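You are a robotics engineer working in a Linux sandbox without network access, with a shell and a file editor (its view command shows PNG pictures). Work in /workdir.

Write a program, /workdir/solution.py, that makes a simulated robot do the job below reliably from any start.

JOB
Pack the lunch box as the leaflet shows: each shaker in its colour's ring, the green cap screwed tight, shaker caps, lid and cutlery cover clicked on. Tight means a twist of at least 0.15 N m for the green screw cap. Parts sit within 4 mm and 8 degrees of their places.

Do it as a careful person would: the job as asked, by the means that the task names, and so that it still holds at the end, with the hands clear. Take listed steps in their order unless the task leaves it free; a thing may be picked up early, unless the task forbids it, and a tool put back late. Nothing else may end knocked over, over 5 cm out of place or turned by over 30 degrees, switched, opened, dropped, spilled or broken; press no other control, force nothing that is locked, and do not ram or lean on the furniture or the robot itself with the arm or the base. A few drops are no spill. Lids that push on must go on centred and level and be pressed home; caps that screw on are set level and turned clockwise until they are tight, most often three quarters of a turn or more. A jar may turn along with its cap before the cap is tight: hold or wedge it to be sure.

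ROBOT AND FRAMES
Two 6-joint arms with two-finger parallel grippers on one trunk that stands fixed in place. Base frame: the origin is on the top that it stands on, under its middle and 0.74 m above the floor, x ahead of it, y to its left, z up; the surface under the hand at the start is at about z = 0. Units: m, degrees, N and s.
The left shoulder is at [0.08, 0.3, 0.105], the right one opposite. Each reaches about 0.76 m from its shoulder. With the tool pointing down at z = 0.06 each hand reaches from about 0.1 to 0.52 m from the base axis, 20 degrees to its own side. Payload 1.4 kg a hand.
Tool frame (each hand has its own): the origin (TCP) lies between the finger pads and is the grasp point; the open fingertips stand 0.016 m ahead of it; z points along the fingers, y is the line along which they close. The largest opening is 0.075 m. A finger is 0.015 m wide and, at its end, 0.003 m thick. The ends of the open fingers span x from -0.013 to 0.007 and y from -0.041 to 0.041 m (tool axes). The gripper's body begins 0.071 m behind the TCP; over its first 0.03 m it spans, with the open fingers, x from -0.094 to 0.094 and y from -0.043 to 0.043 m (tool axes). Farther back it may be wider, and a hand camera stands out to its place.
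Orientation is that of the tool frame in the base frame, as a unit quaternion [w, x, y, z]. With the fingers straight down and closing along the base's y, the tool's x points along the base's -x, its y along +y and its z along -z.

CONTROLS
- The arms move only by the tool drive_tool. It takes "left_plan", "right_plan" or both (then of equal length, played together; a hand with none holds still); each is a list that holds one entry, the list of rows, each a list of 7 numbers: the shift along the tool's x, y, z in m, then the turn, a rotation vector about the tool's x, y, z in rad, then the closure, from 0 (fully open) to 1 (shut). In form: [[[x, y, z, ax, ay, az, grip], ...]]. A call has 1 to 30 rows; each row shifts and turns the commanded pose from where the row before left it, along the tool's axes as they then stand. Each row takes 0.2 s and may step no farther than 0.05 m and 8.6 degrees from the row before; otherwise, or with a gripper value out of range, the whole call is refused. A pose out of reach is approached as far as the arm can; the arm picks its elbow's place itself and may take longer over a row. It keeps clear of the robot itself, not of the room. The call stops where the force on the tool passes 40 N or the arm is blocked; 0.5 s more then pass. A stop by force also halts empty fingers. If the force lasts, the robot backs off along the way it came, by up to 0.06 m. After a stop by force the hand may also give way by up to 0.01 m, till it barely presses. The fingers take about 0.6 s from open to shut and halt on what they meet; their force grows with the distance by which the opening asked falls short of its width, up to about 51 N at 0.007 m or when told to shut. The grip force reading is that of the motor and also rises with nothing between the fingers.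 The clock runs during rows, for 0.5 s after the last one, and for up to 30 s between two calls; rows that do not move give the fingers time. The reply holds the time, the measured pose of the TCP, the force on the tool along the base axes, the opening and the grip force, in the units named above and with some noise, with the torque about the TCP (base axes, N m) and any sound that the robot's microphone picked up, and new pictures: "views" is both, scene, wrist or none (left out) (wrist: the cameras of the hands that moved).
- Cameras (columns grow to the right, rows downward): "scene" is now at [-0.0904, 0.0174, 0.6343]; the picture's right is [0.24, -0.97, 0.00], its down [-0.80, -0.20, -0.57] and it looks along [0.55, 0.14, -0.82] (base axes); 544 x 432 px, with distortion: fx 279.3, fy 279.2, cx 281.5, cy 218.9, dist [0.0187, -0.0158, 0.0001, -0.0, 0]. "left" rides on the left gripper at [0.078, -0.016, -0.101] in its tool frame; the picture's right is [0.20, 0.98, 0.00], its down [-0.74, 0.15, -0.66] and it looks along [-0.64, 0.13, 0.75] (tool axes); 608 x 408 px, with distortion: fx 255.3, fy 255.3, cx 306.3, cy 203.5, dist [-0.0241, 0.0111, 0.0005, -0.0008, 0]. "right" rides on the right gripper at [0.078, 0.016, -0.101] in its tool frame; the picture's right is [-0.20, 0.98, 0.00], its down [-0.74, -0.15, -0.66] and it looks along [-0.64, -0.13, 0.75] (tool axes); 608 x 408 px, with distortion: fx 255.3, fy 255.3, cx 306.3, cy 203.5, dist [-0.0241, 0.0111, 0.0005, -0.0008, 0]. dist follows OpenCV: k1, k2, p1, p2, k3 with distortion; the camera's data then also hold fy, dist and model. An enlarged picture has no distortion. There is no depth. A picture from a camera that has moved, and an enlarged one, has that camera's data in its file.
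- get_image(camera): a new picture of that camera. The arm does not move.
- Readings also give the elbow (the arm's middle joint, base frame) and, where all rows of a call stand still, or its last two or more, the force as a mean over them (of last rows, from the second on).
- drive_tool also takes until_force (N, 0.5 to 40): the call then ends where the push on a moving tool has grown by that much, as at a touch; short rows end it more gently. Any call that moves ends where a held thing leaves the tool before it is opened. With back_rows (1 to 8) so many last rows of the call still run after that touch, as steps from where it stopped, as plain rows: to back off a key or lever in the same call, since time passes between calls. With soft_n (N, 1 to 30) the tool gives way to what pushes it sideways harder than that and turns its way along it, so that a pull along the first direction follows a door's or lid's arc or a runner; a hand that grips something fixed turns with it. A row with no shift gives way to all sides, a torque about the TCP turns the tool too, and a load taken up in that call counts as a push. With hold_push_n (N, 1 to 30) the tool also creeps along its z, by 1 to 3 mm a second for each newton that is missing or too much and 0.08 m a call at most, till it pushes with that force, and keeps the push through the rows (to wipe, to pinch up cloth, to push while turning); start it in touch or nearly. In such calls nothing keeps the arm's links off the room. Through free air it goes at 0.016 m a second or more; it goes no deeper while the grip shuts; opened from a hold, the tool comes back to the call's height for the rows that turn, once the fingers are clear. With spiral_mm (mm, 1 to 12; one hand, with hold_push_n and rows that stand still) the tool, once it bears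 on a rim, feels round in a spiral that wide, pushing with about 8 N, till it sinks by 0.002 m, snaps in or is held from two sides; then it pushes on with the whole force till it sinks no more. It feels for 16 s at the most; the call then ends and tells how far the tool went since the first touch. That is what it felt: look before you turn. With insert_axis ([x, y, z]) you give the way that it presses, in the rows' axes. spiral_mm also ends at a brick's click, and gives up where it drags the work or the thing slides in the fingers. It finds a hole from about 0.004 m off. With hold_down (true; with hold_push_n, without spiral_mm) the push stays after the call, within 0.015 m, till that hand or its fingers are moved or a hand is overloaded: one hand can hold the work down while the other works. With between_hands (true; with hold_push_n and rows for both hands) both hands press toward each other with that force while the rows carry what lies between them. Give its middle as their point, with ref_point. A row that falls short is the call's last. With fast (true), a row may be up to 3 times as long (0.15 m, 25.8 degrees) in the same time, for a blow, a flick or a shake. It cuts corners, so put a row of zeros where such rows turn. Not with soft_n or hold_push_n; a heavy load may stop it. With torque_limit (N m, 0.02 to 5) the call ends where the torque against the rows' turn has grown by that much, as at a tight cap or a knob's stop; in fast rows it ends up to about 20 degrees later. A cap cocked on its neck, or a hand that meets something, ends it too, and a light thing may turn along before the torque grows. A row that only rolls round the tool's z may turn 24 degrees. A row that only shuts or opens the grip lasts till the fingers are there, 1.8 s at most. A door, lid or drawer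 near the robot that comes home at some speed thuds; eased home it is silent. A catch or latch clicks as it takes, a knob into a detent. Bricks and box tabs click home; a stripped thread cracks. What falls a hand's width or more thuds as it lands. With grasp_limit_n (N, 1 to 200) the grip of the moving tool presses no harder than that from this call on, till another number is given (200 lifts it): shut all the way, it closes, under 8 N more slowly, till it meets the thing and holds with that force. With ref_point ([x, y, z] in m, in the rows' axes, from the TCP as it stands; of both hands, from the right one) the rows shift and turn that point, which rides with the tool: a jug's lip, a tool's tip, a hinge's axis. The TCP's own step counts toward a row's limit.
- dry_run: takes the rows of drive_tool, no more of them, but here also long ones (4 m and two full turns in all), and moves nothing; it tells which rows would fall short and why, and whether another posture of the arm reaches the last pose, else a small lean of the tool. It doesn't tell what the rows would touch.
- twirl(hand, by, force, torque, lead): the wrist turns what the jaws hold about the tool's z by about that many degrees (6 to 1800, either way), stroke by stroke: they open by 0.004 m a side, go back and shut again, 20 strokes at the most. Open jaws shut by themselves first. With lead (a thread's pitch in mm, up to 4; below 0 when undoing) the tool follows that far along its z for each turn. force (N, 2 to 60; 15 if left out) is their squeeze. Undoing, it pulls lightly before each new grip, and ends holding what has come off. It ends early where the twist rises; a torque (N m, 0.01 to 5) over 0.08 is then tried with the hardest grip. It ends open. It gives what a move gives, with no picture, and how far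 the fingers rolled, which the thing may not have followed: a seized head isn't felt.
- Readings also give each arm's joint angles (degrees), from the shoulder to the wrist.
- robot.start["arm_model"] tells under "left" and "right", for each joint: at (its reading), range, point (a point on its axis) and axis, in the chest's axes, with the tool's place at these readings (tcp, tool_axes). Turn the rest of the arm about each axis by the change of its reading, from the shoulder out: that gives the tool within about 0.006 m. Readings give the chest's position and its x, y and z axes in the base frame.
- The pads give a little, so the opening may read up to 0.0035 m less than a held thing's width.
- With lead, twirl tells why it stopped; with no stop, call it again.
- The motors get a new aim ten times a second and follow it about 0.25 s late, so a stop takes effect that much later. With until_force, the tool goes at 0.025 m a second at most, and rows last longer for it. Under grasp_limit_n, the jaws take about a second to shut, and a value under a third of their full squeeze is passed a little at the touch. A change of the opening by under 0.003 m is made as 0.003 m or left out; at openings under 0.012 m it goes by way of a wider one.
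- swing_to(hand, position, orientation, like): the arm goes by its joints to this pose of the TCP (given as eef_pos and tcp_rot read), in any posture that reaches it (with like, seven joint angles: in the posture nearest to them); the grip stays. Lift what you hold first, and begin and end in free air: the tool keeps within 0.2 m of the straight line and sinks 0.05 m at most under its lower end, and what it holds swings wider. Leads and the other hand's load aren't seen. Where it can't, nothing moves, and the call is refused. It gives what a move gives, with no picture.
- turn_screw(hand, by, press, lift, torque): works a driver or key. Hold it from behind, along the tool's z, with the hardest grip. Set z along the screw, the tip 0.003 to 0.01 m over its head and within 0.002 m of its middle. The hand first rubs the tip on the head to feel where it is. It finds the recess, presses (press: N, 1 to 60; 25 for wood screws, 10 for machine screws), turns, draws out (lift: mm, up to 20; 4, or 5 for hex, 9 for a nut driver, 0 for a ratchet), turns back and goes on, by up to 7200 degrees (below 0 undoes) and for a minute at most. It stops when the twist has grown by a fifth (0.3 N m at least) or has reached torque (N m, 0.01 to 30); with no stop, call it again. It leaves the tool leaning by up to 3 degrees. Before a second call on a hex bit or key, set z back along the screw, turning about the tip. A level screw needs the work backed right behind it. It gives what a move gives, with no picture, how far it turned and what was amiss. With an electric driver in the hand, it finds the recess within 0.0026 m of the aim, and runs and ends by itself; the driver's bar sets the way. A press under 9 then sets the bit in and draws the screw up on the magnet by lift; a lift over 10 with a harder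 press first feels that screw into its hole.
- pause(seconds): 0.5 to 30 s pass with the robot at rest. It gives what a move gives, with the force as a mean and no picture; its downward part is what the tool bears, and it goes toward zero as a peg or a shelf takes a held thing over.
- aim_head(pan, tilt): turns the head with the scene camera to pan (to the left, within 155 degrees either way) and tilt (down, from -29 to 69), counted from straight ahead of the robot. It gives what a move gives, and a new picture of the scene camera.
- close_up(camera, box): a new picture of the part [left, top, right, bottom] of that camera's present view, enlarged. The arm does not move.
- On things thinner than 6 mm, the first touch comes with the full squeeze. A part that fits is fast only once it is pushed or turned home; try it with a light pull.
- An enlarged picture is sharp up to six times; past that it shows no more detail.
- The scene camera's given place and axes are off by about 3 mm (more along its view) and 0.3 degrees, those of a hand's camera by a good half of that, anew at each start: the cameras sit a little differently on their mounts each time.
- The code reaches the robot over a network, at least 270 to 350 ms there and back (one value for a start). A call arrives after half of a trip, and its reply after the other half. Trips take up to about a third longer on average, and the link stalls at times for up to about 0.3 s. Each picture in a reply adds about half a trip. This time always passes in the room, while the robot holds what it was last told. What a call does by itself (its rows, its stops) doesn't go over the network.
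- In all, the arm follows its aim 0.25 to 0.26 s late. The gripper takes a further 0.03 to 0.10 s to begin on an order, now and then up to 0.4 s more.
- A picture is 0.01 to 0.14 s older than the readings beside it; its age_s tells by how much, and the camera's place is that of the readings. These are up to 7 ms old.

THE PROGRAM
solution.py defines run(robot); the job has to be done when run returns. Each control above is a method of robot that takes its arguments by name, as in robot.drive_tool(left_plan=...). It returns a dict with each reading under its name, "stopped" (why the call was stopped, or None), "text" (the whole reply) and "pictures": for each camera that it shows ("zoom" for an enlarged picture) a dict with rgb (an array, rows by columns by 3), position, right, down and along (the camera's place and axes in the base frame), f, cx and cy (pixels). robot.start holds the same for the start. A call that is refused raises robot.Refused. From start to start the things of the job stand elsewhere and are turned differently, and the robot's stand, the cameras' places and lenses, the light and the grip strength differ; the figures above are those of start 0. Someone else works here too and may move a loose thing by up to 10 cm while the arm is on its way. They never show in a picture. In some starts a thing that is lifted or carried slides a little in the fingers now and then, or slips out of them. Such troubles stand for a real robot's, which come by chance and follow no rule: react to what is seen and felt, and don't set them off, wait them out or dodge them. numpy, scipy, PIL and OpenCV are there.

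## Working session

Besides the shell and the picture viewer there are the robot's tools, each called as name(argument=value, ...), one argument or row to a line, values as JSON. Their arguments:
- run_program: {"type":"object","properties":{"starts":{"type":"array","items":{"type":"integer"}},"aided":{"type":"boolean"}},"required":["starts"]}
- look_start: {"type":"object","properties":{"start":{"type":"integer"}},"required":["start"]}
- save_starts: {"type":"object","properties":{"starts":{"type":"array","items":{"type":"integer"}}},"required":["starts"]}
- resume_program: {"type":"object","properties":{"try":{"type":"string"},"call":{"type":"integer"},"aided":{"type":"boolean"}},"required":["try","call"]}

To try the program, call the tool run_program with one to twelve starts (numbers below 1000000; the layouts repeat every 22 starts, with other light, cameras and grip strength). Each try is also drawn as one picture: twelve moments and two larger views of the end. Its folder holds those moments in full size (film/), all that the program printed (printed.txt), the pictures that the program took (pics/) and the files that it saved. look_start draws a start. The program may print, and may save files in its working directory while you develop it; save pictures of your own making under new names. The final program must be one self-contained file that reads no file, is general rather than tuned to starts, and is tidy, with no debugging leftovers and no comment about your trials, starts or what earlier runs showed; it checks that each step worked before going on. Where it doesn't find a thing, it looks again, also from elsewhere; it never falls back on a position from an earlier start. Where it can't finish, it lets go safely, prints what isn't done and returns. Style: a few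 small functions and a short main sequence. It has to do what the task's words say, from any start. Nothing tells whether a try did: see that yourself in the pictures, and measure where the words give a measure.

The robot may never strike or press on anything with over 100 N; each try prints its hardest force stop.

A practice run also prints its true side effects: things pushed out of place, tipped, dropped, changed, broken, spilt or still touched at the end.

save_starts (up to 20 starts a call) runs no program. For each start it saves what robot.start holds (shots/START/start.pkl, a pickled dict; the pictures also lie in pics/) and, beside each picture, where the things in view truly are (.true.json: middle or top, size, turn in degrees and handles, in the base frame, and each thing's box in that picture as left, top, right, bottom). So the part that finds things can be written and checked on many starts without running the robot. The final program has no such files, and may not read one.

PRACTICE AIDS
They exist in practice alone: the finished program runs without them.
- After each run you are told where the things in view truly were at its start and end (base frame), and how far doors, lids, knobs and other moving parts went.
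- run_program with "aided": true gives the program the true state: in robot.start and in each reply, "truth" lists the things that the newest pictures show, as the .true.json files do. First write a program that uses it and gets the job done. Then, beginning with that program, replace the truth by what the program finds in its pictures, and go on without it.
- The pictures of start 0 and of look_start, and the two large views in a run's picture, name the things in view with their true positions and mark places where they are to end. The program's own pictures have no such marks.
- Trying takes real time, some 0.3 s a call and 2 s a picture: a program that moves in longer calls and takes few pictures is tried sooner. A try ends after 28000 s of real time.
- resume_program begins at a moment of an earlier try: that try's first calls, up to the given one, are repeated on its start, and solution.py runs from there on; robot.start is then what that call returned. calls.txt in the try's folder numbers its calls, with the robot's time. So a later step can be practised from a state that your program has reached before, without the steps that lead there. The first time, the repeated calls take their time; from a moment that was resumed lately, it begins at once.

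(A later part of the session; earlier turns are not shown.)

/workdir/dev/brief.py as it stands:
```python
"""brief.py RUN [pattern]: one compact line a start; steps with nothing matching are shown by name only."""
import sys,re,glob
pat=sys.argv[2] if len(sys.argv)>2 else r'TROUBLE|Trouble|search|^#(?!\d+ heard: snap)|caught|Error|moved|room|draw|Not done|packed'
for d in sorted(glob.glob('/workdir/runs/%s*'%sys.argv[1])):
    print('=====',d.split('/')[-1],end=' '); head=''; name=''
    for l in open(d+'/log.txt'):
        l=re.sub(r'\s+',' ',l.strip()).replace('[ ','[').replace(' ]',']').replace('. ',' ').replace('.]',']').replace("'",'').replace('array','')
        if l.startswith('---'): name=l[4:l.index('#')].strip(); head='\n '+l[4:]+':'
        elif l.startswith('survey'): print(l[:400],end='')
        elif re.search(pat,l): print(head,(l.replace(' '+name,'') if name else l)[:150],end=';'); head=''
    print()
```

```bash
cd /workdir; ls; wc -l src/*; python3 dev/brief.py 052 | cut -c1-420 | head -80
```

```text
dev
pics
runs
shots
solution.py
src
start0
tmp
    66 src/a_geometry.py
   118 src/b_solids.py
   123 src/c_parts.py
   203 src/d_fit.py
   100 src/e_kin.py
    75 src/f_search.py
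   209 src/g_arm.py
   185 src/h_scene.py
   116 src/i_route.py
   119 src/j_calibrate.py
   130 src/k_plan.py
   769 src/l_moves.py
   135 src/m_job.py
  2348 total
===== 052_start0 
 long divider # 85: Trouble: opened on purpose;
 long divider # 107: Trouble: no hand can get at the;
 long divider # 241: Trouble: no hand can get at the;
 long divider # 373: Trouble: no hand can get at the;
 long divider # 506: Trouble: no hand can get at the;
===== 052_start1 
 long divider # 83: Trouble: opened on purpose;
 long divider # 103: search 0.7 320 [-76.9 80.7 1.5 89.6 -9.7 -9.7]; Trouble: the left hand cannot get there with the;
 long divider # 153: Trouble: the fingers missed the;
 short divider # 233: Trouble: opened on purpose;
 short divider # 253: search 0.78 138 [-7.2 7.9 0 0 0 0.3]; The lunch box is packed.;
===== 052_start11 
 long divider # 83: Trouble: opened on purpose;
 long divider # 103: search 0.82 369 [-0.5 -1.1 0 -0.9 -0.1 0];
 short divider # 188: Trouble: opened on purpose;
 short divider # 210: Trouble: the does not keep its place;
 short divider # 273: draw -1.7971788837340745 [31 25 77 51 90 -2] [453 -73 115] [-37 -103]; search 0.2 184 [-100.2 31.7 38.6 38.7 2.7 11]; search 0.23 251 [-9.8 12.1 -0.4 -2.4 0.7 0.2]; Trouble: the left hand cannot get there with the;
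 short divider # 281: Trouble: no hand can get at the;
 short divider # 281: Trouble: the is not where it was;
 short divider # 331: Trouble: the fingers missed the;
 short divider # 394: Trouble: the is not where it was;
 short divider # 398: draw -0.3743944283053553 [33 55 36 61 90 -2] [528 -5 71] [-93 -59]; search 0.16 326 [-123.5 -4.8 2.2 36.8 2.8 -1.5]; search 0.14 248 [-12.5 -15.2 -1.9 5.2 -2.3 2.7]; Trouble: the is not where it was;
 short divider # 460: Trouble: the left hand cannot get there with the;
 short divider # 509: Trouble: the right hand cannot get there with the; Not done:;
===== 052_start16 
 long divider # 128: Trouble: opened on purpose;
 long divider # 145: Trouble: the left hand cannot get there with the;
 long divider # 211: Trouble: the left hand cannot get there with the;
 long divider # 214: Trouble: no hand can get at the;
 long divider # 214: search 0.83 288 [3.1 0 0 0 0 0.5]; search 0.39 368 [7.9 8.3 5.5 28.5 -6.5 1.4]; Trouble: the fingers missed the;
 long divider # 295: search 0.25 347 [-17.5 -3.7 0.2 121.9 1.4 -3]; Trouble: the left hand cannot get there with the;
 long divider # 298: draw 19.474971050975103 [1 3 120 31 92 -84] [438 347 65] [-40 -20]; Trouble: the is not where it was;
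 long divider # 311: Trouble: the fingers missed the;
 long divider # 371: Trouble: the left hand cannot get there with the;
 long divider # 374: Trouble: no hand can get at the; Not done:, short divider;
===== 052_start18 
 long divider # 85: #105 heard: thud; Trouble: opened on purpose;
 short divider # 183: Trouble: opened on purpose;
 short divider # 200: Trouble: the fingers missed the;
 short divider # 317: Trouble: the fingers missed the;
 short divider # 332: Trouble: the fingers missed the;
 short divider # 348: search 0.36 310 [6.9 -29.6 4.6 -8 -131.2 -115]; Trouble: the is not where it was;
 short divider # 351: Trouble: no hand can get at the;
 short divider # 396: Trouble: no hand can get at the;
 short divider # 440: Trouble: no hand can get at the;
 short divider # 484: Trouble: the left hand cannot get there with the;
 short divider # 585: Trouble: no hand can get at the; Not done:;
===== 052_start19 
 long divider # 88: Trouble: opened on purpose;
 long divider # 108: search 0.12 184 [-3.3 18.4 0 0 -0 -0.5]; Trouble: the right hand missed the;
 long divider # 185: Trouble: the right hand missed the;
 long divider # 201: search 0.65 308 [1.5 -2 0 -0 -0 1]; #235 heard: thud; Trouble: the right hand missed the;
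 long divider # 243: Trouble: no hand can get at the;
 long divider # 367: Trouble: the is not where it was;
 long divider # 490: Trouble: no hand can get at the;
===== 052_start2 
 long divider # 87: Trouble: the left hand cannot get there with the;
 long divider # 106: Trouble: the left hand cannot get there with the;
 long divider # 108: Trouble: the left hand cannot get there with the;
 long divider # 110: search 0.27 296 [-51.3 86.4 0 0 -0 4.5]; Trouble: the left hand cannot get there with the;
 long divider # 122: Trouble: no hand can get at the;
 long divider # 122: Trouble: no hand can get at the;
 long divider # 167: Trouble: no hand can get at the;
 long divider # 211: Trouble: the hands cannot meet with the;
 long divider # 282: Trouble: the left hand cannot get there with the;
 long divider # 322: Trouble: the left hand cannot get there with the; Not done:, short divider;
===== 052_start5 
 long divider # 86: Trouble: opened on purpose;
 short divider # 227: Trouble: opened on purpose;
 short divider # 244: search 0.39 55 [-29.6 13.7 0 0 0 0.2]; The lunch box is packed.;
```

```bash
cd /workdir; cat dev/inject.py; cat src/l_moves.py
```

```text
"""Practice only: opens the fingers once on the way for some parts, to try the recovery code."""
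import sys; sys.path.insert(0,'/workdir/dev')
from harness import *
KEEP=('long divider','short divider'); DROP=KEEP; CAP=700
@main
def run(R):
    R.cap=CAP
    scene=R.scene=Scene(R); G['STEPS'][:]=[s for s in STEPS if s.part in KEEP]
    rng=np.random.default_rng(int(abs(R.start['left_eef_pos'][0])*1e4)+int(R.start['right_eef_pos'][2]*1e4)*7); left=set(DROP); _aim=G['aim_at']
    def aim(scene,part,step):
        if part.name in left:
            left.discard(part.name); arm=part.carrier; stow(scene,other_arm(scene,arm))
            tool,above=poise(scene,part,scene[step.base].pose@step.offset,part.hold); j=arm.solve(above)
            way=[arm.goal,*route(scene,arm,j),j]; P=np.concatenate([np.linspace(a,b,int(abs(b-a).max()/3)+2)[1:] for a,b in zip(way,way[1:])])
            share=rng.random()**1.3; n=int(share*len(P))
            if n: arm.follow(list(P[:n]))
            arm.closure=max(1-(part.hold.width+20)/75,0); arm.follow(list(P[n:n+3]))
            log('INJECT',part.name,round(share,2),twist(part.pose).round())
            R.aim_head(pan=heading(part.pose[:,3]-HEAD),tilt=58); nm=TRUE.get(part.name,part.name)
            log('  LIES',[(np.round(1000*np.array(t['centre'])),t['yaw'],t['tilt'],t['foot_top_z']) for t in R.fresh.get(nm,[])]); arm.aim=None
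            raise Trouble('opened on purpose')
        return _aim(scene,part,step)
    G['aim_at']=aim
    get_ready(scene); save(scene,'calibrated')
    work(scene); finish(scene)
# ---------------------------------------------------------------- keeping track of things

def refit(scene, part, view, loose, span, pivot=None, guess=None):
    """Fits a part to a picture; the box together with its dividers."""
    riders = [other for other in scene.parts.values() if other.carrier is part and other.kind.thin]
    solids = part.kind.solids + [Solid('white', carried(rider.offset, rider.kind.solids[0].points)) for rider in riders]
    guess = part.pose if guess is None else guess
    return Fit([view], solids, guess, loose, span, scene.bodies(part, *riders), pivot, 1500 if part.kind.radius > 70 else 500)


def lengthwise(scene, part, view, fit):
    """A long part fits fairly well by its sides alone. So unless a fit is good, other places along the part are tried."""
    if fit.score > 0.87 or not part.kind.long:
        return fit
    guesses = (level(fit.pose, part.pose[2, 3]) @ shift(x=along) for along in (0, -11, 11, -22, 22, -33, 33))
    other = max((refit(scene, part, view, freedom(part, 4), 7, guess=guess) for guess in guesses), key=lambda each: each.score)
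    note('  lengthwise', part.name, round(fit.score, 2), round(other.score, 2), twist(inv(fit.pose) @ other.pose).round(1))
    return other if other.score > fit.score + 0.08 else fit


def propped(scene, part, view, fit):
    """A part that has fallen may lean on something or lie on it. So unless a fit is good, such poses are tried."""
    if fit.score > 0.85 or not part.adrift or part.kind is TOMATO:
        return fit
    span, fits = 4 + part.kind.radius / 7, []
    tilts = [turn()] + [turn(z=way) @ turn(y=tilt) @ turn(z=-way) for tilt in (10, 22, 36) for way in range(0, 360, 45)]
    for tilt, height in product(tilts, (0, 20, 42) if not part.kind.small else (part.footing[2, 3],)):
        at = shift(*part.pose[:3, 3]) @ tilt @ shift(*-part.pose[:3, 3]) @ part.pose
        at = shift(z=height - carried(at, part.kind.hem)[:, 2].min()) @ at
        fits.append(Fit([view], part.kind.solids, at, (span, span, 10, 6, 6, 6), span, scene.bodies(part), most=300))
    fits = [refit(scene, part, view, (6, 6, 6, 4, 4, 4), span / 2.5, guess=each.pose)
            for each in sorted(fits, key=lambda each: -each.score * min(each.count, 100))[:5]]
    other = max(fits, key=lambda each: each.score * (carried(each.pose, part.kind.hem)[:, 2].min() > -7))
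    note('  propped', part.name, round(fit.score, 2), round(other.score, 2), other.count, twist(inv(part.pose) @ other.pose).round(1))
    return other if other.score > max(fit.score + 0.1, 0.7) else fit


def freedom(part, sideways):
    """How far a part that lies by itself may be from where it is thought to be."""
    if part.fallen:
        return 4, sideways, sideways, 8, 2, 0
    height = 10 if part.adrift else 2.5 if part.kind.soft else 1.2
    tilt = 0 if part.kind is TOMATO else 4 if part.adrift or part.kind is FRITTATA else 0.3 if part.kind.period else 0
    return sideways, sideways, height, tilt, tilt, 3 if part.kind.period else 0


def locate(scene, part, view):
    """Finds a part in a picture, where it was or else round about, and first what it rides on. Gives how far it was off."""
    expected, root, last = part.pose, part.root, part.root.pose
    fit = refit(scene, root, view, freedom(root, 2 * root.doubt), max(2 + 2 * root.doubt, 10 if root.kind in (BOX, LID) else 6))
    if fit.score < 0.7:  # In an unusual posture the arm misjudges its height.
        wide = refit(scene, root, view, np.maximum(freedom(root, 7), (0, 0, 6, 0, 0, 0)), 12)
        note('  wide', root.name, round(fit.score, 2), round(wide.score, 2), twist(inv(root.pose) @ wide.pose).round(1))
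        fit = wide if wide.score > fit.score + 0.12 else fit
    fit = lengthwise(scene, root, view, fit)
    if fit.score < (0.85 if root.adrift else 0.65) and (at := pick_out(scene, root, [view], 0, root.pose[:2, 3], 140)) is not None:
        note('  search', root.name, round(fit.score, 2), fit.count, twist(inv(root.pose) @ at).round(1))
        root.put(at)
        fit = max(fit, refit(scene, root, view, freedom(root, 3), 4), key=lambda each: each.score)
    fit = propped(scene, root, view, fit)
    if fit.score < (0.48 if apart(fit.pose, last) < 8 else 0.62) or fit.count < 25:
        note('  lost', root.name, round(fit.score, 2), fit.count)
        root.put(last)
        root.ghosts.append(last)
        root.lose()
        raise Trouble(f'the {root.name} is not where it was')
    root.put(fit.pose)
    root.doubt = 1.5
    note('  locate', root.name, round(fit.score, 2), fit.count, twist(inv(expected) @ part.pose).round(1))
    if part is not root:
        part.put(refit(scene, part, view, (0.5, 0.5, 0.3, 0, 0, 0), 2).pose, part.carrier)
    return norm((part.pose - expected)[:3, 3])


def tell_apart(scene, arm, part):
    """Makes sure from near by that a part isn't its twin of the other colour: from afar, white in shade passes for black."""
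    for black, white in ((scene['pepper shaker'], scene['salt shaker']), (scene['black cap'], scene['white cap'])):
        if part in (black, white) and black.carrier is white.carrier is None:
            view = arm.look(part.hem)
            pixels = np.mgrid[4:view.size[0]:8, 4:view.size[1]:8].reshape(2, -1).T
            columns, rows = pixels[cast([part.body, *view.screens], view.eye, view.rays(pixels))[1] == part.kind.solids[0].colour].T
            if len(rows) > 20:
                part.shade = np.median(view.tint[rows, columns, 0])
            note('  shade', part.name, round(part.shade, 2), len(rows))
            if black.shade > white.shade:
                for name in ('offset', 'found', 'adrift', 'doubt', 'shade'):
                    vars(black)[name], vars(white)[name] = vars(white)[name], vars(black)[name]
                raise Trouble(f'the {black.name} and the {white.name} were mixed up')


def keep_up(scene, view):
    """Follows the loose things in a picture that someone has moved."""
    for part in scene.loose():
        if part.known and not part.kind.thin and in_sight(view, part, 300):
            fit = refit(scene, part, view, freedom(part, 2 * part.doubt), 2 + 2 * part.doubt)
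            gone = fit.score < 0.35 and fit.count > 25
            if gone and (at := pick_out(scene, part, [view], SURE, part.pose[:2, 3], 120)) is not None:
                note('  moved', part.name, round(fit.score, 2), twist(inv(part.pose) @ at).round(1))
                part.put(at)
                part.doubt = 3


def check_hold(scene, part):
    """Finds how a part lies in the fingers. Gives whether the picture bears that out."""
    arm, kind = part.carrier, part.kind
    view = arm.look(part.hem if kind.radius < 70 else None)
    tilts = (1, 2, 1) if kind.height > 20 or kind.period else (0, 0, 0)
    loose = (2.5, 0.8, 0, 0, 0, 0) if kind is TOMATO else (2.5, 0.8, 2.5, *tilts)
    fit = refit(scene, part, view, loose, 5, arm.pose)
    if fit.score < 0.7:
        wide = refit(scene, part, view, np.multiply(loose, (3, 1, 3, 1, 4, 1)), 12, arm.pose)
        fit = wide if wide.score > max(fit.score + 0.2, 0.65) else fit
    if not kind.period and not kind.soft and norm(fit.pose[:3, 3] - view.eye) < norm(part.pose[:3, 3] - view.eye) - 1:
        fit = refit(scene, part, view, (2.5, 0.8, 0.3, *tilts), 5, arm.pose @ turn(y=-38))  # Nothing slides toward the camera.
    scene.robot.keep(view, part, fit)
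    note('  in hand', part.name, round(fit.score, 2), fit.count, twist(inv(arm.pose) @ fit.pose @ inv(part.offset)).round(1))
    if fit.score > 0.45:
        part.put(fit.pose, arm)
    return fit.score > 0.45 or kind is TOMATO


def slid(part):
    """How far along a held part the fingers are from where its hold has them."""
    return inv(part.offset)[0, 3] - part.hold.grasp[0, 3]


def sight_along(scene, part):
    """Finds a held divider by its top edge and near end. Gives whether its line is as it was, as it isn't after a slide."""
    arm, before, fits = part.carrier, part.pose, []
    corner = np.array([-part.kind.half, 0, part.kind.height])
    view = arm.look(carried(before, corner + [(x, 0, z) for x in (-12, 45) for z in (0, -36)]))
    for along in (0, 14, -14, 28, 42):
        if not fits or fits[-1].score < 0.8:
            part.put(before @ shift(x=along), arm)
            for loose, span in (((0, 1, 0, 0.3, 0, 0.5), 4), ((6, 0, 0, 0, 0, 0), 12), ((1, 0.5, 0, 0.3, 0, 0.5), 3)):
                fit = refit(scene, part, view, loose, span, before @ shift(*part.hold.grasp[:3, 3]))
                part.put(fit.pose, arm)
            fits.append(fit)
    fit = max(fits, key=lambda each: each.score)
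    part.put(fit.pose if fit.score > 0.5 else before, arm)
    along, aside, _ = carried(inv(before) @ fit.pose, corner) - corner
    scene.robot.keep(view, part, fit, before)
    note('  along', part.name, round(fit.score, 2), fit.count, round(along, 2), round(aside, 2), twist(inv(before) @ fit.pose).round(1), [round(each.score, 2) for each in fits])
    return fit.score > 0.6 and abs(aside) < 0.5 and abs(slid(part)) < 12


def blur(scene, arm, part, tool):
    """How loosely a picture taken with the tool at this pose would pin a part down."""
    view, held = copy(arm.frame), held_by(scene, arm)
    view.pose = tool @ arm.mount
    view.screens = hand_bodies(tool, arm.opening) + ([(held.kind.solids, tool @ held.offset)] if held else [])
    outline = Outline(view, part.kind.solids[:1], part.pose, most=150)
    if outline.coloured.sum() < 15:
        return np.inf
    slope = outline.misses(part.pose)[1][outline.coloured]
    doubt = np.diag(inv(slope.T @ slope * min(20 / len(slope), 0.5) + np.diag([0.1, 0.1, 1, 5, 5, 1])))
    return np.sqrt(doubt[0] + doubt[1] + doubt[5] * np.radians(part.kind.radius) ** 2 * bool(part.kind.period))


def look_at(scene, arm, part, above, onward=SINK):
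    """A picture of a part from a pose over it, or from the best pose near by if that one shows it badly."""
    best, middle = (blur(scene, arm, part, above) if ease(scene, arm, above, arm.gape) > 0 else np.inf, above), level(above)
    note('  blur', part.name, round(best[0], 2))
    if best[0] > (1 if part.kind.thin else 1.7):
        attitudes = [inv(middle) @ above] + [turn(x=180)] * (not held_by(scene, arm))
        tools = [middle @ turn(z=spin) @ shift(*aside) @ attitude for attitude in attitudes for spin in (0, 40, -40, 80, -80)
                 for aside in product((0, -50, 60, 150), (0, 70, -70, 150, -150), (15, 70))]
        gaps = room(scene, tools, *outfit(scene, arm), held_by(scene, arm))
        options = [(blur(scene, arm, part, tool) + norm(twist(inv(above) @ tool)) / 500, tool)
                   for tool, gap in zip(tools, gaps) if gap > 10 and ease(scene, arm, tool, arm.gape) > 3]
        best = min([best, *options], key=lambda option: option[0])
        note('  side view', round(best[0], 2), twist(inv(middle) @ best[1] @ inv(above) @ middle).round())
    travel(scene, arm, best[1], onward=onward)
    view = arm.look()
    keep_up(scene, view)
    return view


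def shown(scene, view, places):
    """Which of some places a picture shows."""
    view = copy(view)
    view.screens = [*view.screens, *scene.bodies(), (STAND, np.eye(4))]
    return view.inside(view.pixels(places)) & ~view.hidden(places)


def beneath(camera, places):
    """Which of some places a camera looks steeply down on. Seen from aside, a white thing in shade looks like the table."""
    return norm(places[:, :2] - camera[:2, 3], axis=1) < 0.55 * camera[2, 3]


def comb(scene, parts, views):
    """Looks the table over from the hands till some parts are found, first where no picture shows it yet."""
    places = np.array([(x, y, 15) for x in range(-110, 700, 25) for y in range(-900, 1000, 25)])
    places = places[(scene.beyond(places) < 120) & within_reach(places) & vacant(scene.bodies(), places)]
    worth = np.where(np.any([shown(scene, view, places) for view in views], 0), 1.0, 40.0)
    options = [(arm, tool, seen & beneath(tool @ arm.mount, places))
               for arm in scene.arms for _, tool, seen in perches(scene, arm, places)]
    for _ in range(min(len(options), 24)):
        arm, tool, seen = options.pop(np.argmax([seen @ worth for _, _, seen in options]))
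        with suppress(Trouble):
            arm.closure = 0.0
            travel(scene, arm, tool)
        views.append(arm.look())
        worth *= np.where(seen, np.where(shown(scene, views[-1], places), 0.2, 0.6), 1)
        find(scene, parts, views[-1:], 0.1, views[-1].eye[:2], 250)
        note('  comb', arm.hand, tool[:3, 3].round(), (worth > 9).sum(), [part.known for part in parts if not part.known or len(parts) < 3])
        if all(part.known for part in parts):
            return


def seek(scene, parts):
    """Finds those of some parts that are missing: from the head, with the arms in two postures, then from the hands.
    A find that isn't clear counts only when there is no better one."""
    def missing():
        return [part for part in parts if not part.known]

    views = survey(scene, missing(), [PARKED, TUCKED]) if missing() else []
    if missing():
        comb(scene, missing(), views)
    find(scene, parts, views, -0.1, *scene.zone)
    if missing():
        raise Trouble('not found: ' + ', '.join(part.name for part in missing()))


# ---------------------------------------------------------------- picking up and putting down

def poise(scene, part, at, hold):
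    """The tool's pose for a hold on a part at a pose, and the pose clear above that."""
< truncated lines 254-495 >
...arm, points, 190, 400) for arm in scene.arms], 0).max(1)

    if awkward(box.pose[None])[0] > 28 and (found := shove_plan(scene, awkward)):
        (hold, end), start = found, box.pose
        note('room', twist(inv(start) @ end).round(), awkward(np.array([start, end])).round(), hold.arm.hand, hold.tilt)
        take(scene, box, hold)
        try:
            if apart(box.pose, start) < 10:
                way = twist(inv(level(box.pose)) @ level(end, box.pose[2, 3] + 0.5))
                hold.arm.follow([hold.arm.solve(level(box.pose) @ pose(share * way[:3], share * way[3:]) @ inv(box.offset))
                                 for share in np.linspace(0, 1, 40)[1:]])
        finally:
            let_go(scene, box)
        box.put(level(box.pose, 0))
        box.doubt = 3


# ---------------------------------------------------------------- a divider that has fallen flat

def fetch_flat(scene, part, target):
    """Picks it up by its edges, rather with the hand that is farther from its target, and finds its notched side."""
    part.lay(True)
    near = min(scene.arms, key=lambda arm: norm(target[:3, 3] - foot(arm.hand)))
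    takes = rated(scene, part, part.steady, ((cost + 10 * (hold.arm is near), hold) for cost, hold in holds(scene, part)))
    if not takes:
        return draw_near(scene, part)
    note('flat', takes[0][1].arm.hand, takes[0][1].tilt, round(takes[0][0], 1), twist(part.pose).round())
    fetch(scene, part, takes[0][1])
    view = part.carrier.look(carried(part.pose, block(40, 36, 0, 3)))
    fits = [refit(scene, part, view, (3, 1, 1, 1, 1, 1), 5, guess=part.pose @ pose((along, 0, 0), (0, 0, spin)))
            for spin in (0, 180) for along in (0, -6, 6)]
    note('  notch', [round(float(fit.score), 2) for fit in fits])
    part.put(max(fits, key=lambda fit: fit.score).pose, part.carrier)


def meeting(scene, part, options):
    """Where a held part can best pass to the other hand: one of some holds for that hand, and the part's pose."""
    giver, held, found = part.carrier, inv(part.offset), []
    for rank, hold in enumerate(options):
        points, margins = hand_points(hold.arm.hand, hold.gape)
        gap = clearance(carried(shift(z=500) @ hold.grasp, points)[None], margins, hand_bodies(shift(z=500) @ held, giver.opening))[0]
        up, across = -(held + hold.grasp)[:3, 2], (held - hold.grasp)[:3, 2] * SIDE[hold.arm.hand]
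        axes = Rotation.align_vectors([(0, 0, 1), (0, 1, 0)], [up, across])[0].as_rotvec(degrees=True)
        for x, veer, pitch, roll in product((190, 240, 290), range(-45, 46, 15), range(-30, 31, 15), (-12, 12)):
            at = pose((x, 0, 180), (0, 0, veer)) @ pose(turn=(roll, pitch, 0)) @ pose(turn=axes) @ shift(*-(held + hold.grasp)[:3, 3] / 2)
            spare = min(gap - 4, *(ease(scene, arm, at @ tool @ shift(z=back), 40)
                                   for arm, tool in ((giver, held), (hold.arm, hold.grasp)) for back in (0, -80)))
            found += [(min(spare, 14) - (abs(pitch) + abs(veer)) / 20 - rank, hold, at)] * bool(spare > 2)
    if not found:
        raise Trouble(f'the hands cannot meet with the {part.name}')
    note('  meeting', round(max(option[0] for option in found)), len(found))
    return max(found, key=lambda option: option[0])[1:]


def pass_over(scene, part, options):
    """Passes a held part to the other hand. Each hand comes along its fingers from its own side."""
    hold, at = meeting(scene, part, options)
    giver, taker, back = part.carrier, hold.arm, shift(z=-80)
    offer, tool = at @ inv(part.offset), at @ hold.grasp
    travel(scene, giver, offer @ back)
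    taker.closure = 1 - hold.gape / WIDEST
    taker.land(tool @ back, np.inf, route(scene, taker, taker.solve(tool @ back)), 10 * tool[:3, 2])
    giver.slide(offer)
    taker.land(tool @ shift(z=-40), 1.5, (), 10 * tool[:3, 2])
    view = taker.look()
    view.screens += hand_bodies(giver.pose, giver.opening)
    fit = refit(scene, part, view, (4, 4, 4, 2, 2, 2), 12)
    note('  offered', round(fit.score, 2), twist(inv(part.pose) @ fit.pose).round(1), twist(inv(at) @ part.pose).round(1))
    tool = (fit.pose if fit.score > 0.6 else part.pose) @ hold.grasp
    taker.slide(tool, 3)
    taker.grip(0, 50)
    note('  taken', twist(inv(tool) @ taker.pose).round(1), taker.opening, taker.clench, giver.opening)
    if not has(hold):
        taker.grip(hold.gape)
        taker.slide(tool @ back)
        raise Trouble(f'the {taker.hand} hand missed the {part.name}')
    giver.grip(giver.opening + 16)
    attach(scene, part, hold, tool)
    giver.slide(offer @ back)
    taker.slide(tool @ back)


def stand_up(scene, part, target):
    """Passes it from hand to hand, first by its end if need be, till one that can get to its target has it from the top."""
    part.lay(False)
    gives = [hold for _, hold in rated(scene, part, target, holds(scene, part))]
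    part.lay(True)
    taker, frame = other_arm(scene, part.carrier), THINGS[part.name].toppled
    if all(hold.arm is not taker for hold in gives[:6]):
        end = -np.sign(inv(part.offset)[0, 3])
        grasp = frame @ pose((end * (part.kind.half - 5), 0, 18), (0, 0, 90 + 90 * end)) @ turn(y=90)
        pass_over(scene, part, [Hold(taker, grasp, 3, 28, 0, 0)])
    frame = frame @ turn(z=180 * (inv(part.offset)[0, 3] < 0))
    gives = [hold for hold in gives if hold.arm is not part.carrier][:4]
    pass_over(scene, part, [hold._replace(grasp=frame @ hold.grasp, gape=28) for hold in gives])
    part.hold = next(hold for hold in gives if hold.tilt == part.hold.tilt)
    part.kind, part.offset = THINGS[part.name], part.offset @ frame
    sight_along(scene, part)
    regrip(scene, part)


# ---------------------------------------------------------------- fitting parts

# No ring or seat leads these to their places. So far off they may seem to lie.
UNGUIDED = {FRITTATA: 3.1, ICE_PACK: 3.1, SPOON: 4, FORK: 4}


def slant(part, target):
    """The direction in which a part goes in at first."""
    return target[:3, :3] @ (-6.6 * part.kind.thin, 0, -10)


def aim_at(scene, part, step):
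    """Carries a part over its place and measures both. Gives the part's target, turned as suits the hand."""
    arm, base = part.carrier, scene[step.base]
    for _ in range(4):
        tool, above = poise(scene, part, base.pose @ step.offset, part.hold)
        offset = inv(base.pose) @ tool @ inv(part.hold.grasp)
        view = look_at(scene, arm, base.root, above, slant(part, base.pose @ offset))
        if not has(part.hold) or not part.kind.thin and not check_hold(scene, part):
            raise Trouble(f'the {part.name} has slipped in the fingers')
        before = base.pose
        off = locate(scene, base, view)
        if part.kind in (LID, COVER) and off < 5:
            base.put(before)
        if off < 15:
            if not part.kind.thin or sight_along(scene, part):
                return base.pose @ offset
            regrip(scene, part)
    raise Trouble(f'the {part.name} cannot be lined up with the {base.name}')


def proud(part, target):
    """How high a held part stands above its target."""
    return part.pose[2, 3] - target[2, 3]


def rest(scene, part, target):
    """Whether a part is down, or the fingertips are if they stand out beneath it."""
    return proud(part, target) + min(carried(inv(part.offset), PAD)[:, 2].min(), 0) < 4.5


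def seat(scene, part, target):
    """Presses a part into its slots or its ring. On the ring's rim it feels for the way in."""
    arm = part.carrier
    if proud(part, target) > 4 and not part.kind.thin:
        arm.feel()
        note('  felt', twist(inv(target) @ part.pose).round(1))
        check_hold(scene, part)
    for force in (6, 12):
        if proud(part, target) > 1:
            arm.press(force)
    return proud(part, target) < 4 and lean(part.pose) < 8


def push_home(part, target):
    """Presses a part harder and harder, unless it stands on a rim. Gives whether it has snapped."""
    arm = part.carrier
    with suppress(Trouble):
        for force in (8, 14, 20, 26, 31, 36, 42):
            if arm.snapped or not -12 < proud(part, target) < (12 if force == 8 else 4.5):
                break
            arm.press(force)
            note('  press', force, twist(inv(target) @ part.pose).round(1), arm.load)
    return arm.snapped


def click(scene, part, target):
    """Presses a part on till it snaps. If it doesn't, the hand feels for the way in and presses again."""
    if not push_home(part, target):
        part.carrier.relax()
        if proud(part, target) < 12:
            part.carrier.feel()
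            note('  felt', twist(inv(target) @ part.pose).round(1))
    return push_home(part, target)


def stroke(part, target, grasp, force):
    """Turns a held cap once under a push, and takes a new grip for the next turn. Gives the torque that it took."""
    arm, torque = part.carrier, 0
    with suppress(Trouble):
        arm.press(force)
        arm.slide(target @ turn(z=-STROKE) @ grasp, 4)
        torque = arm.torque
        note('  turn', force, arm.torque, round(twist(arm.pose @ inv(arm.tool(arm.goal)))[5], 2), twist(inv(target) @ part.pose).round(1), arm.robot.last[arm.hand + '_contact_force'])
    return torque


def screw(scene, part, target):
    """Screws a cap on in short strokes, pressing so that its pot stays put, till the wrist feels that it is tight."""
    arm, torques = part.carrier, [0, 0]
    arm.press(5)
    if proud(part, target) > 8:
        return False
    grasp = shift(z=1.5) @ inv(level(part.pose)) @ arm.pose
    for count in range(18):
        torques.append(stroke(part, target, grasp, 26 if torques[-1] > 0.12 or count > 11 else 14))
        if min(torques[-2:]) > 0.13 and torques[-1] > 0.28 or min(torques[-4:]) > 0.16:
            return True
        arm.relax()
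        arm.grip(part.hold.width + 7)
        arm.slide(target @ turn(z=STROKE) @ grasp, 8)
        arm.grip(0, part.kind.force)
    return False


def lower(part, tools):
    """Takes the tool that holds a part through some poses and toward the last. Gives whether it wasn't held up on the way."""
    arm = part.carrier
    for tool in tools[:-1]:
        arm.slide(tool, 3)
        note('    at', twist(inv(tool) @ arm.pose).round(1))
        if arm.pose[2, 3] > tool[2, 3] + 9:
            return False
    arm.settle(tools[-1], part.kind.soft)
    return True


def astray(scene, step):
    """How far a picture shows a part that is down, between the fingers, to lie beside its place, if nothing guides it."""
    part, base = scene[step.part], scene[step.base]
    arm = part.carrier
    if part.kind in CUTLERY:  # Fingertips that stand out beneath it hold it above the floor.
        arm.relax()
        arm.grip(part.hold.gape, part.kind.force)
    if part.kind in UNGUIDED:
        view = arm.look()
        under = refit(scene, base, view, freedom(base, 2), 9)
        place = under.pose @ step.offset
        guess = shift(z=0.3 - proud(part, place)) @ part.pose
        fit = Fit([view], part.kind.solids, guess, (2, 2, 0.6, 1.5, 1.5, 2), 6, scene.bodies(part))
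        note('  astray', round(under.score, 2), round(fit.score, 2), twist(inv(place) @ fit.pose)[:3].round(1), twist(inv(base.pose) @ under.pose).round(1))
        if min(under.score, fit.score) > 0.6:
            return (fit.pose - place)[:2, 3]
    return np.zeros(2)


def insert(scene, part, step):
    """Lowers a held part into its place and makes it fast. Tries again where it catches on a rim or lands beside it."""
    arm, trim = part.carrier, np.zeros(2)
    for attempt, nudge in enumerate((0, 0, 1.4, -1.4)):
        nudge *= part.kind.thin or part.kind in CUTLERY and not trim.any()
        target = shift(*trim) @ aim_at(scene, part, step) @ shift(y=nudge)
        tools = [target @ offset @ inv(part.offset) for offset in (*way_in(part.kind), shift())]
        above = shift(z=max(target[2, 3] + headroom(scene, part, target) - (tools[0] @ part.offset)[2, 3], 0)) @ tools[0]
        travel(scene, arm, above, 0.8, slant(part, target))
        arm.snapped = False
        if lower(part, tools) and step.finish(scene, part, target):
            note('  down', twist(inv(target) @ part.pose).round(1), twist(inv(scene[step.base].pose @ step.offset) @ part.pose)[:3].round(1))
            off = astray(scene, step)
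            if norm(off) < (2.1, 2.6, 3.1, np.inf)[attempt] + 0.3 * (part.kind in CUTLERY):
                return
            trim = trim - 0.7 * off
            if part.kind in CUTLERY:
                clasp(part, part.hold)
        note('  caught', twist(inv(target) @ part.pose).round(1))
        arm.relax()
        arm.slide(above)
        scene[step.base].root.doubt = 4
        if part.kind.thin:
            regrip(scene, part)
    part.failures.append((arm.hand, part.hold.tilt))
    raise Trouble(f'the {part.name} does not go into its place')


def measure(scene, step, views):
    """Where the clearest of some pictures shows a part that has been put in, and whether that is off its place."""
    part, base = scene[step.part], scene[step.base]
    loose = np.array([2.5, 2.5, 1, 2, 2, 4]) * (1, 1, 1, part.kind is not TOMATO, part.kind is not TOMATO, part.kind.period > 0)
    at, score = part.pose, None
    for view in views:
        guess = at if score and score > 0.6 else part.pose
        flat, free = (Fit([view], part.kind.solids, guess, loose * (1, 1, play, play, play, 1), span, scene.bodies(part))
                      for play, span in ((0.25, 4.5), (1, 8)))
        fit = free if free.score > flat.score + 0.07 else flat  # A shaded end can pass for a raised one.
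        if fit.count >= 25 and (score is None or fit.score > score - 0.05):
            at, score = fit.pose, fit.score
    place = part.like(base.pose @ step.offset)
    at = shift(z=max(place[2, 3] - at[2, 3], 0)) @ at
    off = twist(inv(place) @ at)
    note('  verify', part.name, score and round(score, 2), fit.count, off.round(1), twist(inv(base.pose @ step.offset) @ at)[:2].round(1))
    far, askew = (UNGUIDED[part.kind], 6.5) if part.kind in UNGUIDED else (4.6, 8)
    return at, score is not None and (score < 0.35 or norm(off[:2]) > far or off[2] > 3.8 or norm(off[3:]) > askew)


def verify(scene, step):
    """Looks at a part with the hand that put it in, and counts it as loose again if it isn't in its place."""
    part, base = scene[step.part], scene[step.base]
    view = look_at(scene, part.hold.arm, part, base.pose @ part.lookout)
    locate(scene, base, view)
    at, amiss = measure(scene, step, [view])
    if amiss:
        at, amiss = measure(scene, step, [view, part.hold.arm.look(part.hem)])
    if amiss:
        scene.done.discard(part.name)
        part.put(at)
        part.adrift, part.doubt = proud(part, base.pose @ step.offset) > 2.5 or lean(at) > 3, 4
        raise Trouble(f'the {part.name} does not sit right')
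    if step.finish is rest:
        part.put(level(at, (base.pose @ step.offset)[2, 3]), base)
```

```bash
cd /workdir; sed -n 250,500p src/l_moves.py
```

```text
        tool, above = poise(scene, part, part.steady, hold)
        if off > 15:
            arm.closure = 1 - min(hold.gape + 25, WIDEST) / WIDEST
            off = locate(scene, part, look_at(scene, arm, part, above))
            tell_apart(scene, arm, part)
            continue
        arm.closure = 1 - widest(scene, part, hold, tool) / WIDEST
        travel(scene, arm, above, 1.5)
        if part.kind.thin or blur(scene, arm, part, arm.pose) > 3:
            return tool
        before = part.steady
        off = locate(scene, part, arm.look(part.hem if part.kind.radius < 70 else None))
        if off < 3:
            return part.steady @ inv(before) @ tool
    raise Trouble(f'the {part.name} does not keep its place')


def has(hold):
    """Whether the fingers feel something that fits a hold."""
    return hold.arm.clench > 0.7 and hold.arm.opening > max(hold.width - 4.5, 1.2)


def attach(scene, part, hold, tool):
    """Counts a part as held, by fingers that were to close at the pose `tool`."""
    miss = inv(hold.arm.pose) @ tool
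    part.carrier, part.offset, part.hold, part.adrift = hold.arm, shift(miss[0, 3], 0, miss[2, 3]) @ inv(hold.grasp), hold, False
    if part.kind.thin:
        sight_along(scene, part)


def clasp(part, hold):
    """Shuts the fingers on a part. On a soft one they are sent no farther than its width, as a step begun in touch would
    bruise it. They pass that width by more or less, so they open and try again till they feel enough."""
    if not part.kind.soft:
        return hold.arm.grip(0, part.kind.force)
    for count in range(13):
        hold.arm.grip(hold.width - 0.7 * max(count - 8, 0), part.kind.force)
        note('  clasp', count, round(hold.arm.opening, 1), hold.arm.clench)
        if hold.arm.clench > max((part.kind is FRITTATA) * (3 - 0.2 * count), 1.5):
            return
        hold.arm.grip(hold.gape + (3, 1, 0)[count % 3], part.kind.force)


def reach_down(part, arm, tool):
    """Lowers the open fingers round a part; anew if the joints jerk past the pose and the fingertips could catch what
    lies under the part. Gives whether they got there."""
    for up in (0, 1, 2):
        if up:
            arm.slide(shift(z=16) @ tool)
        short = arm.settle(shift(z=up) @ tool, part.kind.soft) + up
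        arm.relax()
        if part.kind not in (TOMATO, *CUTLERY) or arm.pose[2, 3] > tool[2, 3] - 2.6:
            break
        note('  too deep', round(arm.pose[2, 3] - tool[2, 3], 1))
    return short < 4.5


def take(scene, part, hold):
    """Takes hold of a part where it lies."""
    arm = hold.arm
    part.failures.append((arm.hand, hold.tilt))
    tool = approach(scene, part, hold)
    if down := reach_down(part, arm, tool):
        clasp(part, hold)
    note('  grasp', part.name, twist(inv(tool) @ arm.pose).round(1), 'opening', round(arm.opening, 1), hold.width, arm.clench)
    if not down or not has(hold) or arm.opening > hold.width + (4 if part.kind is FRITTATA else 2.5) + abs(hold.sway) / 2:
        arm.relax()
        arm.grip(max(hold.gape + 4, arm.opening))
        arm.slide(shift(z=headroom(scene, part, part.pose)) @ tool)
        raise Trouble(f'the fingers missed the {part.name}')
    part.failures.pop()
    part.origin = part.pose if part.fallen else level(part.pose)
    attach(scene, part, hold, tool)


def fetch(scene, part, hold):
    """Picks a part up and lifts it clear."""
    take(scene, part, hold)
    hold.arm.slide(shift(z=headroom(scene, part, part.pose)) @ hold.arm.tool(hold.arm.goal))
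    if not has(hold):
        raise Trouble(f'the {part.name} has slipped out')


def let_go(scene, part, carrier=None):
    """Opens the fingers a little and draws them up."""
    arm = part.carrier
    arm.relax()
    part.put(part.pose, carrier)
    arm.grip(part.hold.gape, part.kind.force)
    arm.slide(shift(z=headroom(scene, part, part.pose)) @ arm.tool(arm.goal))


def set_down(scene, part, spot):
    """Puts a held part down."""
    arm = part.carrier
    tool, above = poise(scene, part, spot, part.hold)
    travel(scene, arm, above, 0.8 if part.kind.thin else np.inf)
    if not part.hold.sway and not part.kind.thin:
        check_hold(scene, part)
    tool = tool @ inv(part.hold.grasp) @ inv(part.offset)
    arm.settle(tool, part.kind.soft)
    let_go(scene, part)
    part.put(spot if part.fallen else level(part.pose, spot[2, 3]))
    part.doubt = 3


def regrip(scene, part):
    """Stands a divider that has slid in the fingers on the table, which sets it level, and takes it anew, at a height
    that the fingertips feel from the table."""
    arm, hold = part.carrier, part.hold
    spots = sorted(free_spots(scene, part), key=lambda spot: stretch(arm, spot[:3, 3], 290, 390) + 0.1 * apart(spot, part.pose))
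    if not spots:
        raise Trouble(f'there is no room to take the {part.name} anew')
    tool, _ = poise(scene, part, min(spots[:40], key=lambda spot: stance(scene, part, spot, hold)[0]), hold)
    note('  regrip', twist(tool @ inv(hold.grasp)).round())
    arm.slide(shift(z=35) @ arm.tool(arm.goal))
    down = tool @ inv(hold.grasp) @ shift(x=slid(part)) @ hold.grasp
    travel(scene, arm, shift(z=85) @ down)
    arm.settle(shift(z=-8) @ down)
    arm.press(8)
    arm.relax()
    tool = level(part.pose, 0) @ hold.grasp
    arm.grip(13)
    tool = shift(z=arm.settle(shift(z=-30) @ tool) - 30 + part.kind.pads[0] - 0.5) @ tool
    note('  table', (tool @ inv(hold.grasp))[2, 3].round(1))
    arm.relax()
    arm.slide(shift(z=6) @ tool, 4)
    arm.settle(tool)
    arm.grip(0, part.kind.force)
    if not has(hold):
        raise Trouble(f'the {part.name} has fallen over')
    attach(scene, part, hold, tool)
    arm.slide(shift(z=headroom(scene, part, part.pose)) @ tool)


def free_hands(scene, but=None):
    """After trouble: puts back what a hand still holds, and gives up as lost what it doesn't hold any more."""
    for arm in scene.arms:
        if part := held_by(scene, arm):
            arm.relax()
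            if not has(part.hold):
                part.lose(0)
                arm.grip(WIDEST)
            elif part is not but:
                set_down(scene, part, part.origin)


def berth(scene, part, at):
    """How far the sole of a part at a pose keeps from all other things."""
    sole = carried(at, part.kind.hem * (1, 1, 0) + (0, 0, 3))
    return min(solid.distance(carried(inv(other), sole)).min()
               for solids, other in [*scene.bodies(part), (STAND, np.eye(4))] for solid in solids)


def draw_near(scene, part):
    """Draws a part that no hand can take toward the nearer arm, with the shut fingertips pressing on the edge of its top."""
    arm = min(scene.arms, key=lambda each: norm(part.pose[:3, 3] - foot(each.hand)))
    top, options = np.maximum(part.kind.solids[0].points.max(0) - (14, 12, 0), 0), []
    spots = carried(part.pose, [top * (i, j, 1) for i, j in product((-1, 0, 1), repeat=2) if i or j])
    for spot in sorted(spots, key=lambda each: norm(each - foot(arm.hand)))[:4]:
        outward = heading(spot - foot(arm.hand))
        for tilt, roll, veer, far in product((25, 35, 45, 52, 58), (0, 90, -90), (0, 20, -20, 40, -40), (110, 75, 45)):
            tool = pose(spot, (0, 0, outward)) @ turn(y=-tilt) @ DOWN @ pose((0, 0, -16), (0, 0, roll))
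            pull = turn(z=outward + veer) @ shift(x=-far) @ turn(z=-outward - veer)
            tools = [shift(z=35) @ tool, shift(z=-4) @ tool, shift(*pull[:3, 3] / 2) @ tool, pull @ tool]
            if min(ease(scene, arm, each, 0) for each in tools) > 2:
                clear = berth(scene, part, pull @ part.pose)
                gap = min(room(scene, tools, *hand_points(arm.hand, 0), part).min(), clear - 2)
                tried = sum(norm(twist(inv(old) @ tools[0])) < 20 for old in part.pulls)
                lever = abs(np.cross(pull[:3, 3], spot - part.pose[:3, 3])[2]) / far
                cost = tilt / 10 + (abs(veer) + lever) / 20 - far / 15 + 2 * max(8 - gap, 0) + max(40 - clear, 0) / 6 + 3 * tried
                options += [(cost, tools[0], pull)] * bool(gap > 1)
    if not options or part.kind.thin or part.kind.height > part.kind.radius:
        part.ghosts += [part.pose] if part.doubt > 5 else []
        part.lose()
        raise Trouble(f'no hand can get at the {part.name}')
    _, above, pull = min(options, key=lambda option: option[0])
    before = level(part.pose)
    note('draw', _, arm.solve(above).round(), above[:3, 3].round(), pull[:2, 3].round())
    if locate(scene, part, look_at(scene, arm, part, above)) < 15:
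        above = level(part.pose) @ inv(before) @ above
        arm.grip(0, 50)
        travel(scene, arm, above, 3)
        arm.slide(shift(z=-35) @ above, 4)
        arm.press(6)
        arm.slide(pull @ arm.tool(arm.goal), 6)
        arm.relax()
        arm.slide(shift(z=40) @ arm.tool(arm.goal))
        part.put(pull @ part.pose)
        part.failures.clear()
        part.pulls.append(above)
        locate(scene, part, look_at(scene, arm, part, arm.tool(arm.goal)))


def shove_plan(scene, cost):
    """A hold on the box and a pose to slide it to by that hold, where it costs clearly less than now; or None."""
    box = scene['box']
    inside = [part for part in scene.parts.values() if part.root is box]
    start, takes = level(box.pose, 0), rated(scene, box, level(box.pose, 0), holds(scene, box))
    moves = np.array(list(product(range(-108, 109, 12), range(-108, 109, 12), range(-100, 101, 10))))
    moves = moves[norm(moves[:, :2], axis=1) < 115]
    costs = cost(np.array([start @ pose((x, y, 0), (0, 0, angle)) for x, y, angle in moves])) + 0.1 * norm(moves, axis=1)
    rim = np.concatenate([np.c_[BOX.solids[0].rim(80)[0], np.full(80, z)] for z in (5, 16)])
    least = min(room(scene, [start], rim, np.zeros(len(rim)), *inside)[0], 8) - 1
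    for x, y, angle in moves[np.argsort(costs)[:(costs < 0.7 * cost(start[None])[0]).sum()]]:
        way = np.array([start @ pose((share * x, share * y, 0), (0, 0, share * angle)) for share in np.linspace(1, 0, 9)])
        if all(room(scene, part, rim, np.zeros(len(rim)), *inside).min() > gap for part, gap in ((way[:1], 12), (way, least))):
            for _, hold in takes[:8]:
                tools = way @ hold.grasp
                if min(ease(scene, hold.arm, tool, hold.gape) for tool in [shift(z=35) @ tools[0], *tools]) > 2 and \
                        room(scene, tools, *hand_points(hold.arm.hand, hold.gape), *inside).min() > 5:
                    return hold, way[0]


def make_room(scene, places):
    """Slides the box by its wall, if places in it lie too near an arm's foot or too far from both."""
    box = scene['box']

    def awkward(poses):
        points = places @ poses[:, :3, :3].transpose(0, 2, 1) + poses[:, None, :3, 3]
        return np.min([stretch(arm, points, 190, 400) for arm in scene.arms], 0).max(1)

    if awkward(box.pose[None])[0] > 28 and (found := shove_plan(scene, awkward)):
        (hold, end), start = found, box.pose
        note('room', twist(inv(start) @ end).round(), awkward(np.array([start, end])).round(), hold.arm.hand, hold.tilt)
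        take(scene, box, hold)
        try:
            if apart(box.pose, start) < 10:
                way = twist(inv(level(box.pose)) @ level(end, box.pose[2, 3] + 0.5))
                hold.arm.follow([hold.arm.solve(level(box.pose) @ pose(share * way[:3], share * way[3:]) @ inv(box.offset))
                                 for share in np.linspace(0, 1, 40)[1:]])
        finally:
            let_go(scene, box)
        box.put(level(box.pose, 0))
        box.doubt = 3


# ---------------------------------------------------------------- a divider that has fallen flat

def fetch_flat(scene, part, target):
    """Picks it up by its edges, rather with the hand that is farther from its target, and finds its notched side."""
    part.lay(True)
    near = min(scene.arms, key=lambda arm: norm(target[:3, 3] - foot(arm.hand)))
    takes = rated(scene, part, part.steady, ((cost + 10 * (hold.arm is near), hold) for cost, hold in holds(scene, part)))
    if not takes:
        return draw_near(scene, part)
    note('flat', takes[0][1].arm.hand, takes[0][1].tilt, round(takes[0][0], 1), twist(part.pose).round())
    fetch(scene, part, takes[0][1])
    view = part.carrier.look(carried(part.pose, block(40, 36, 0, 3)))
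    fits = [refit(scene, part, view, (3, 1, 1, 1, 1, 1), 5, guess=part.pose @ pose((along, 0, 0), (0, 0, spin)))
            for spin in (0, 180) for along in (0, -6, 6)]
```

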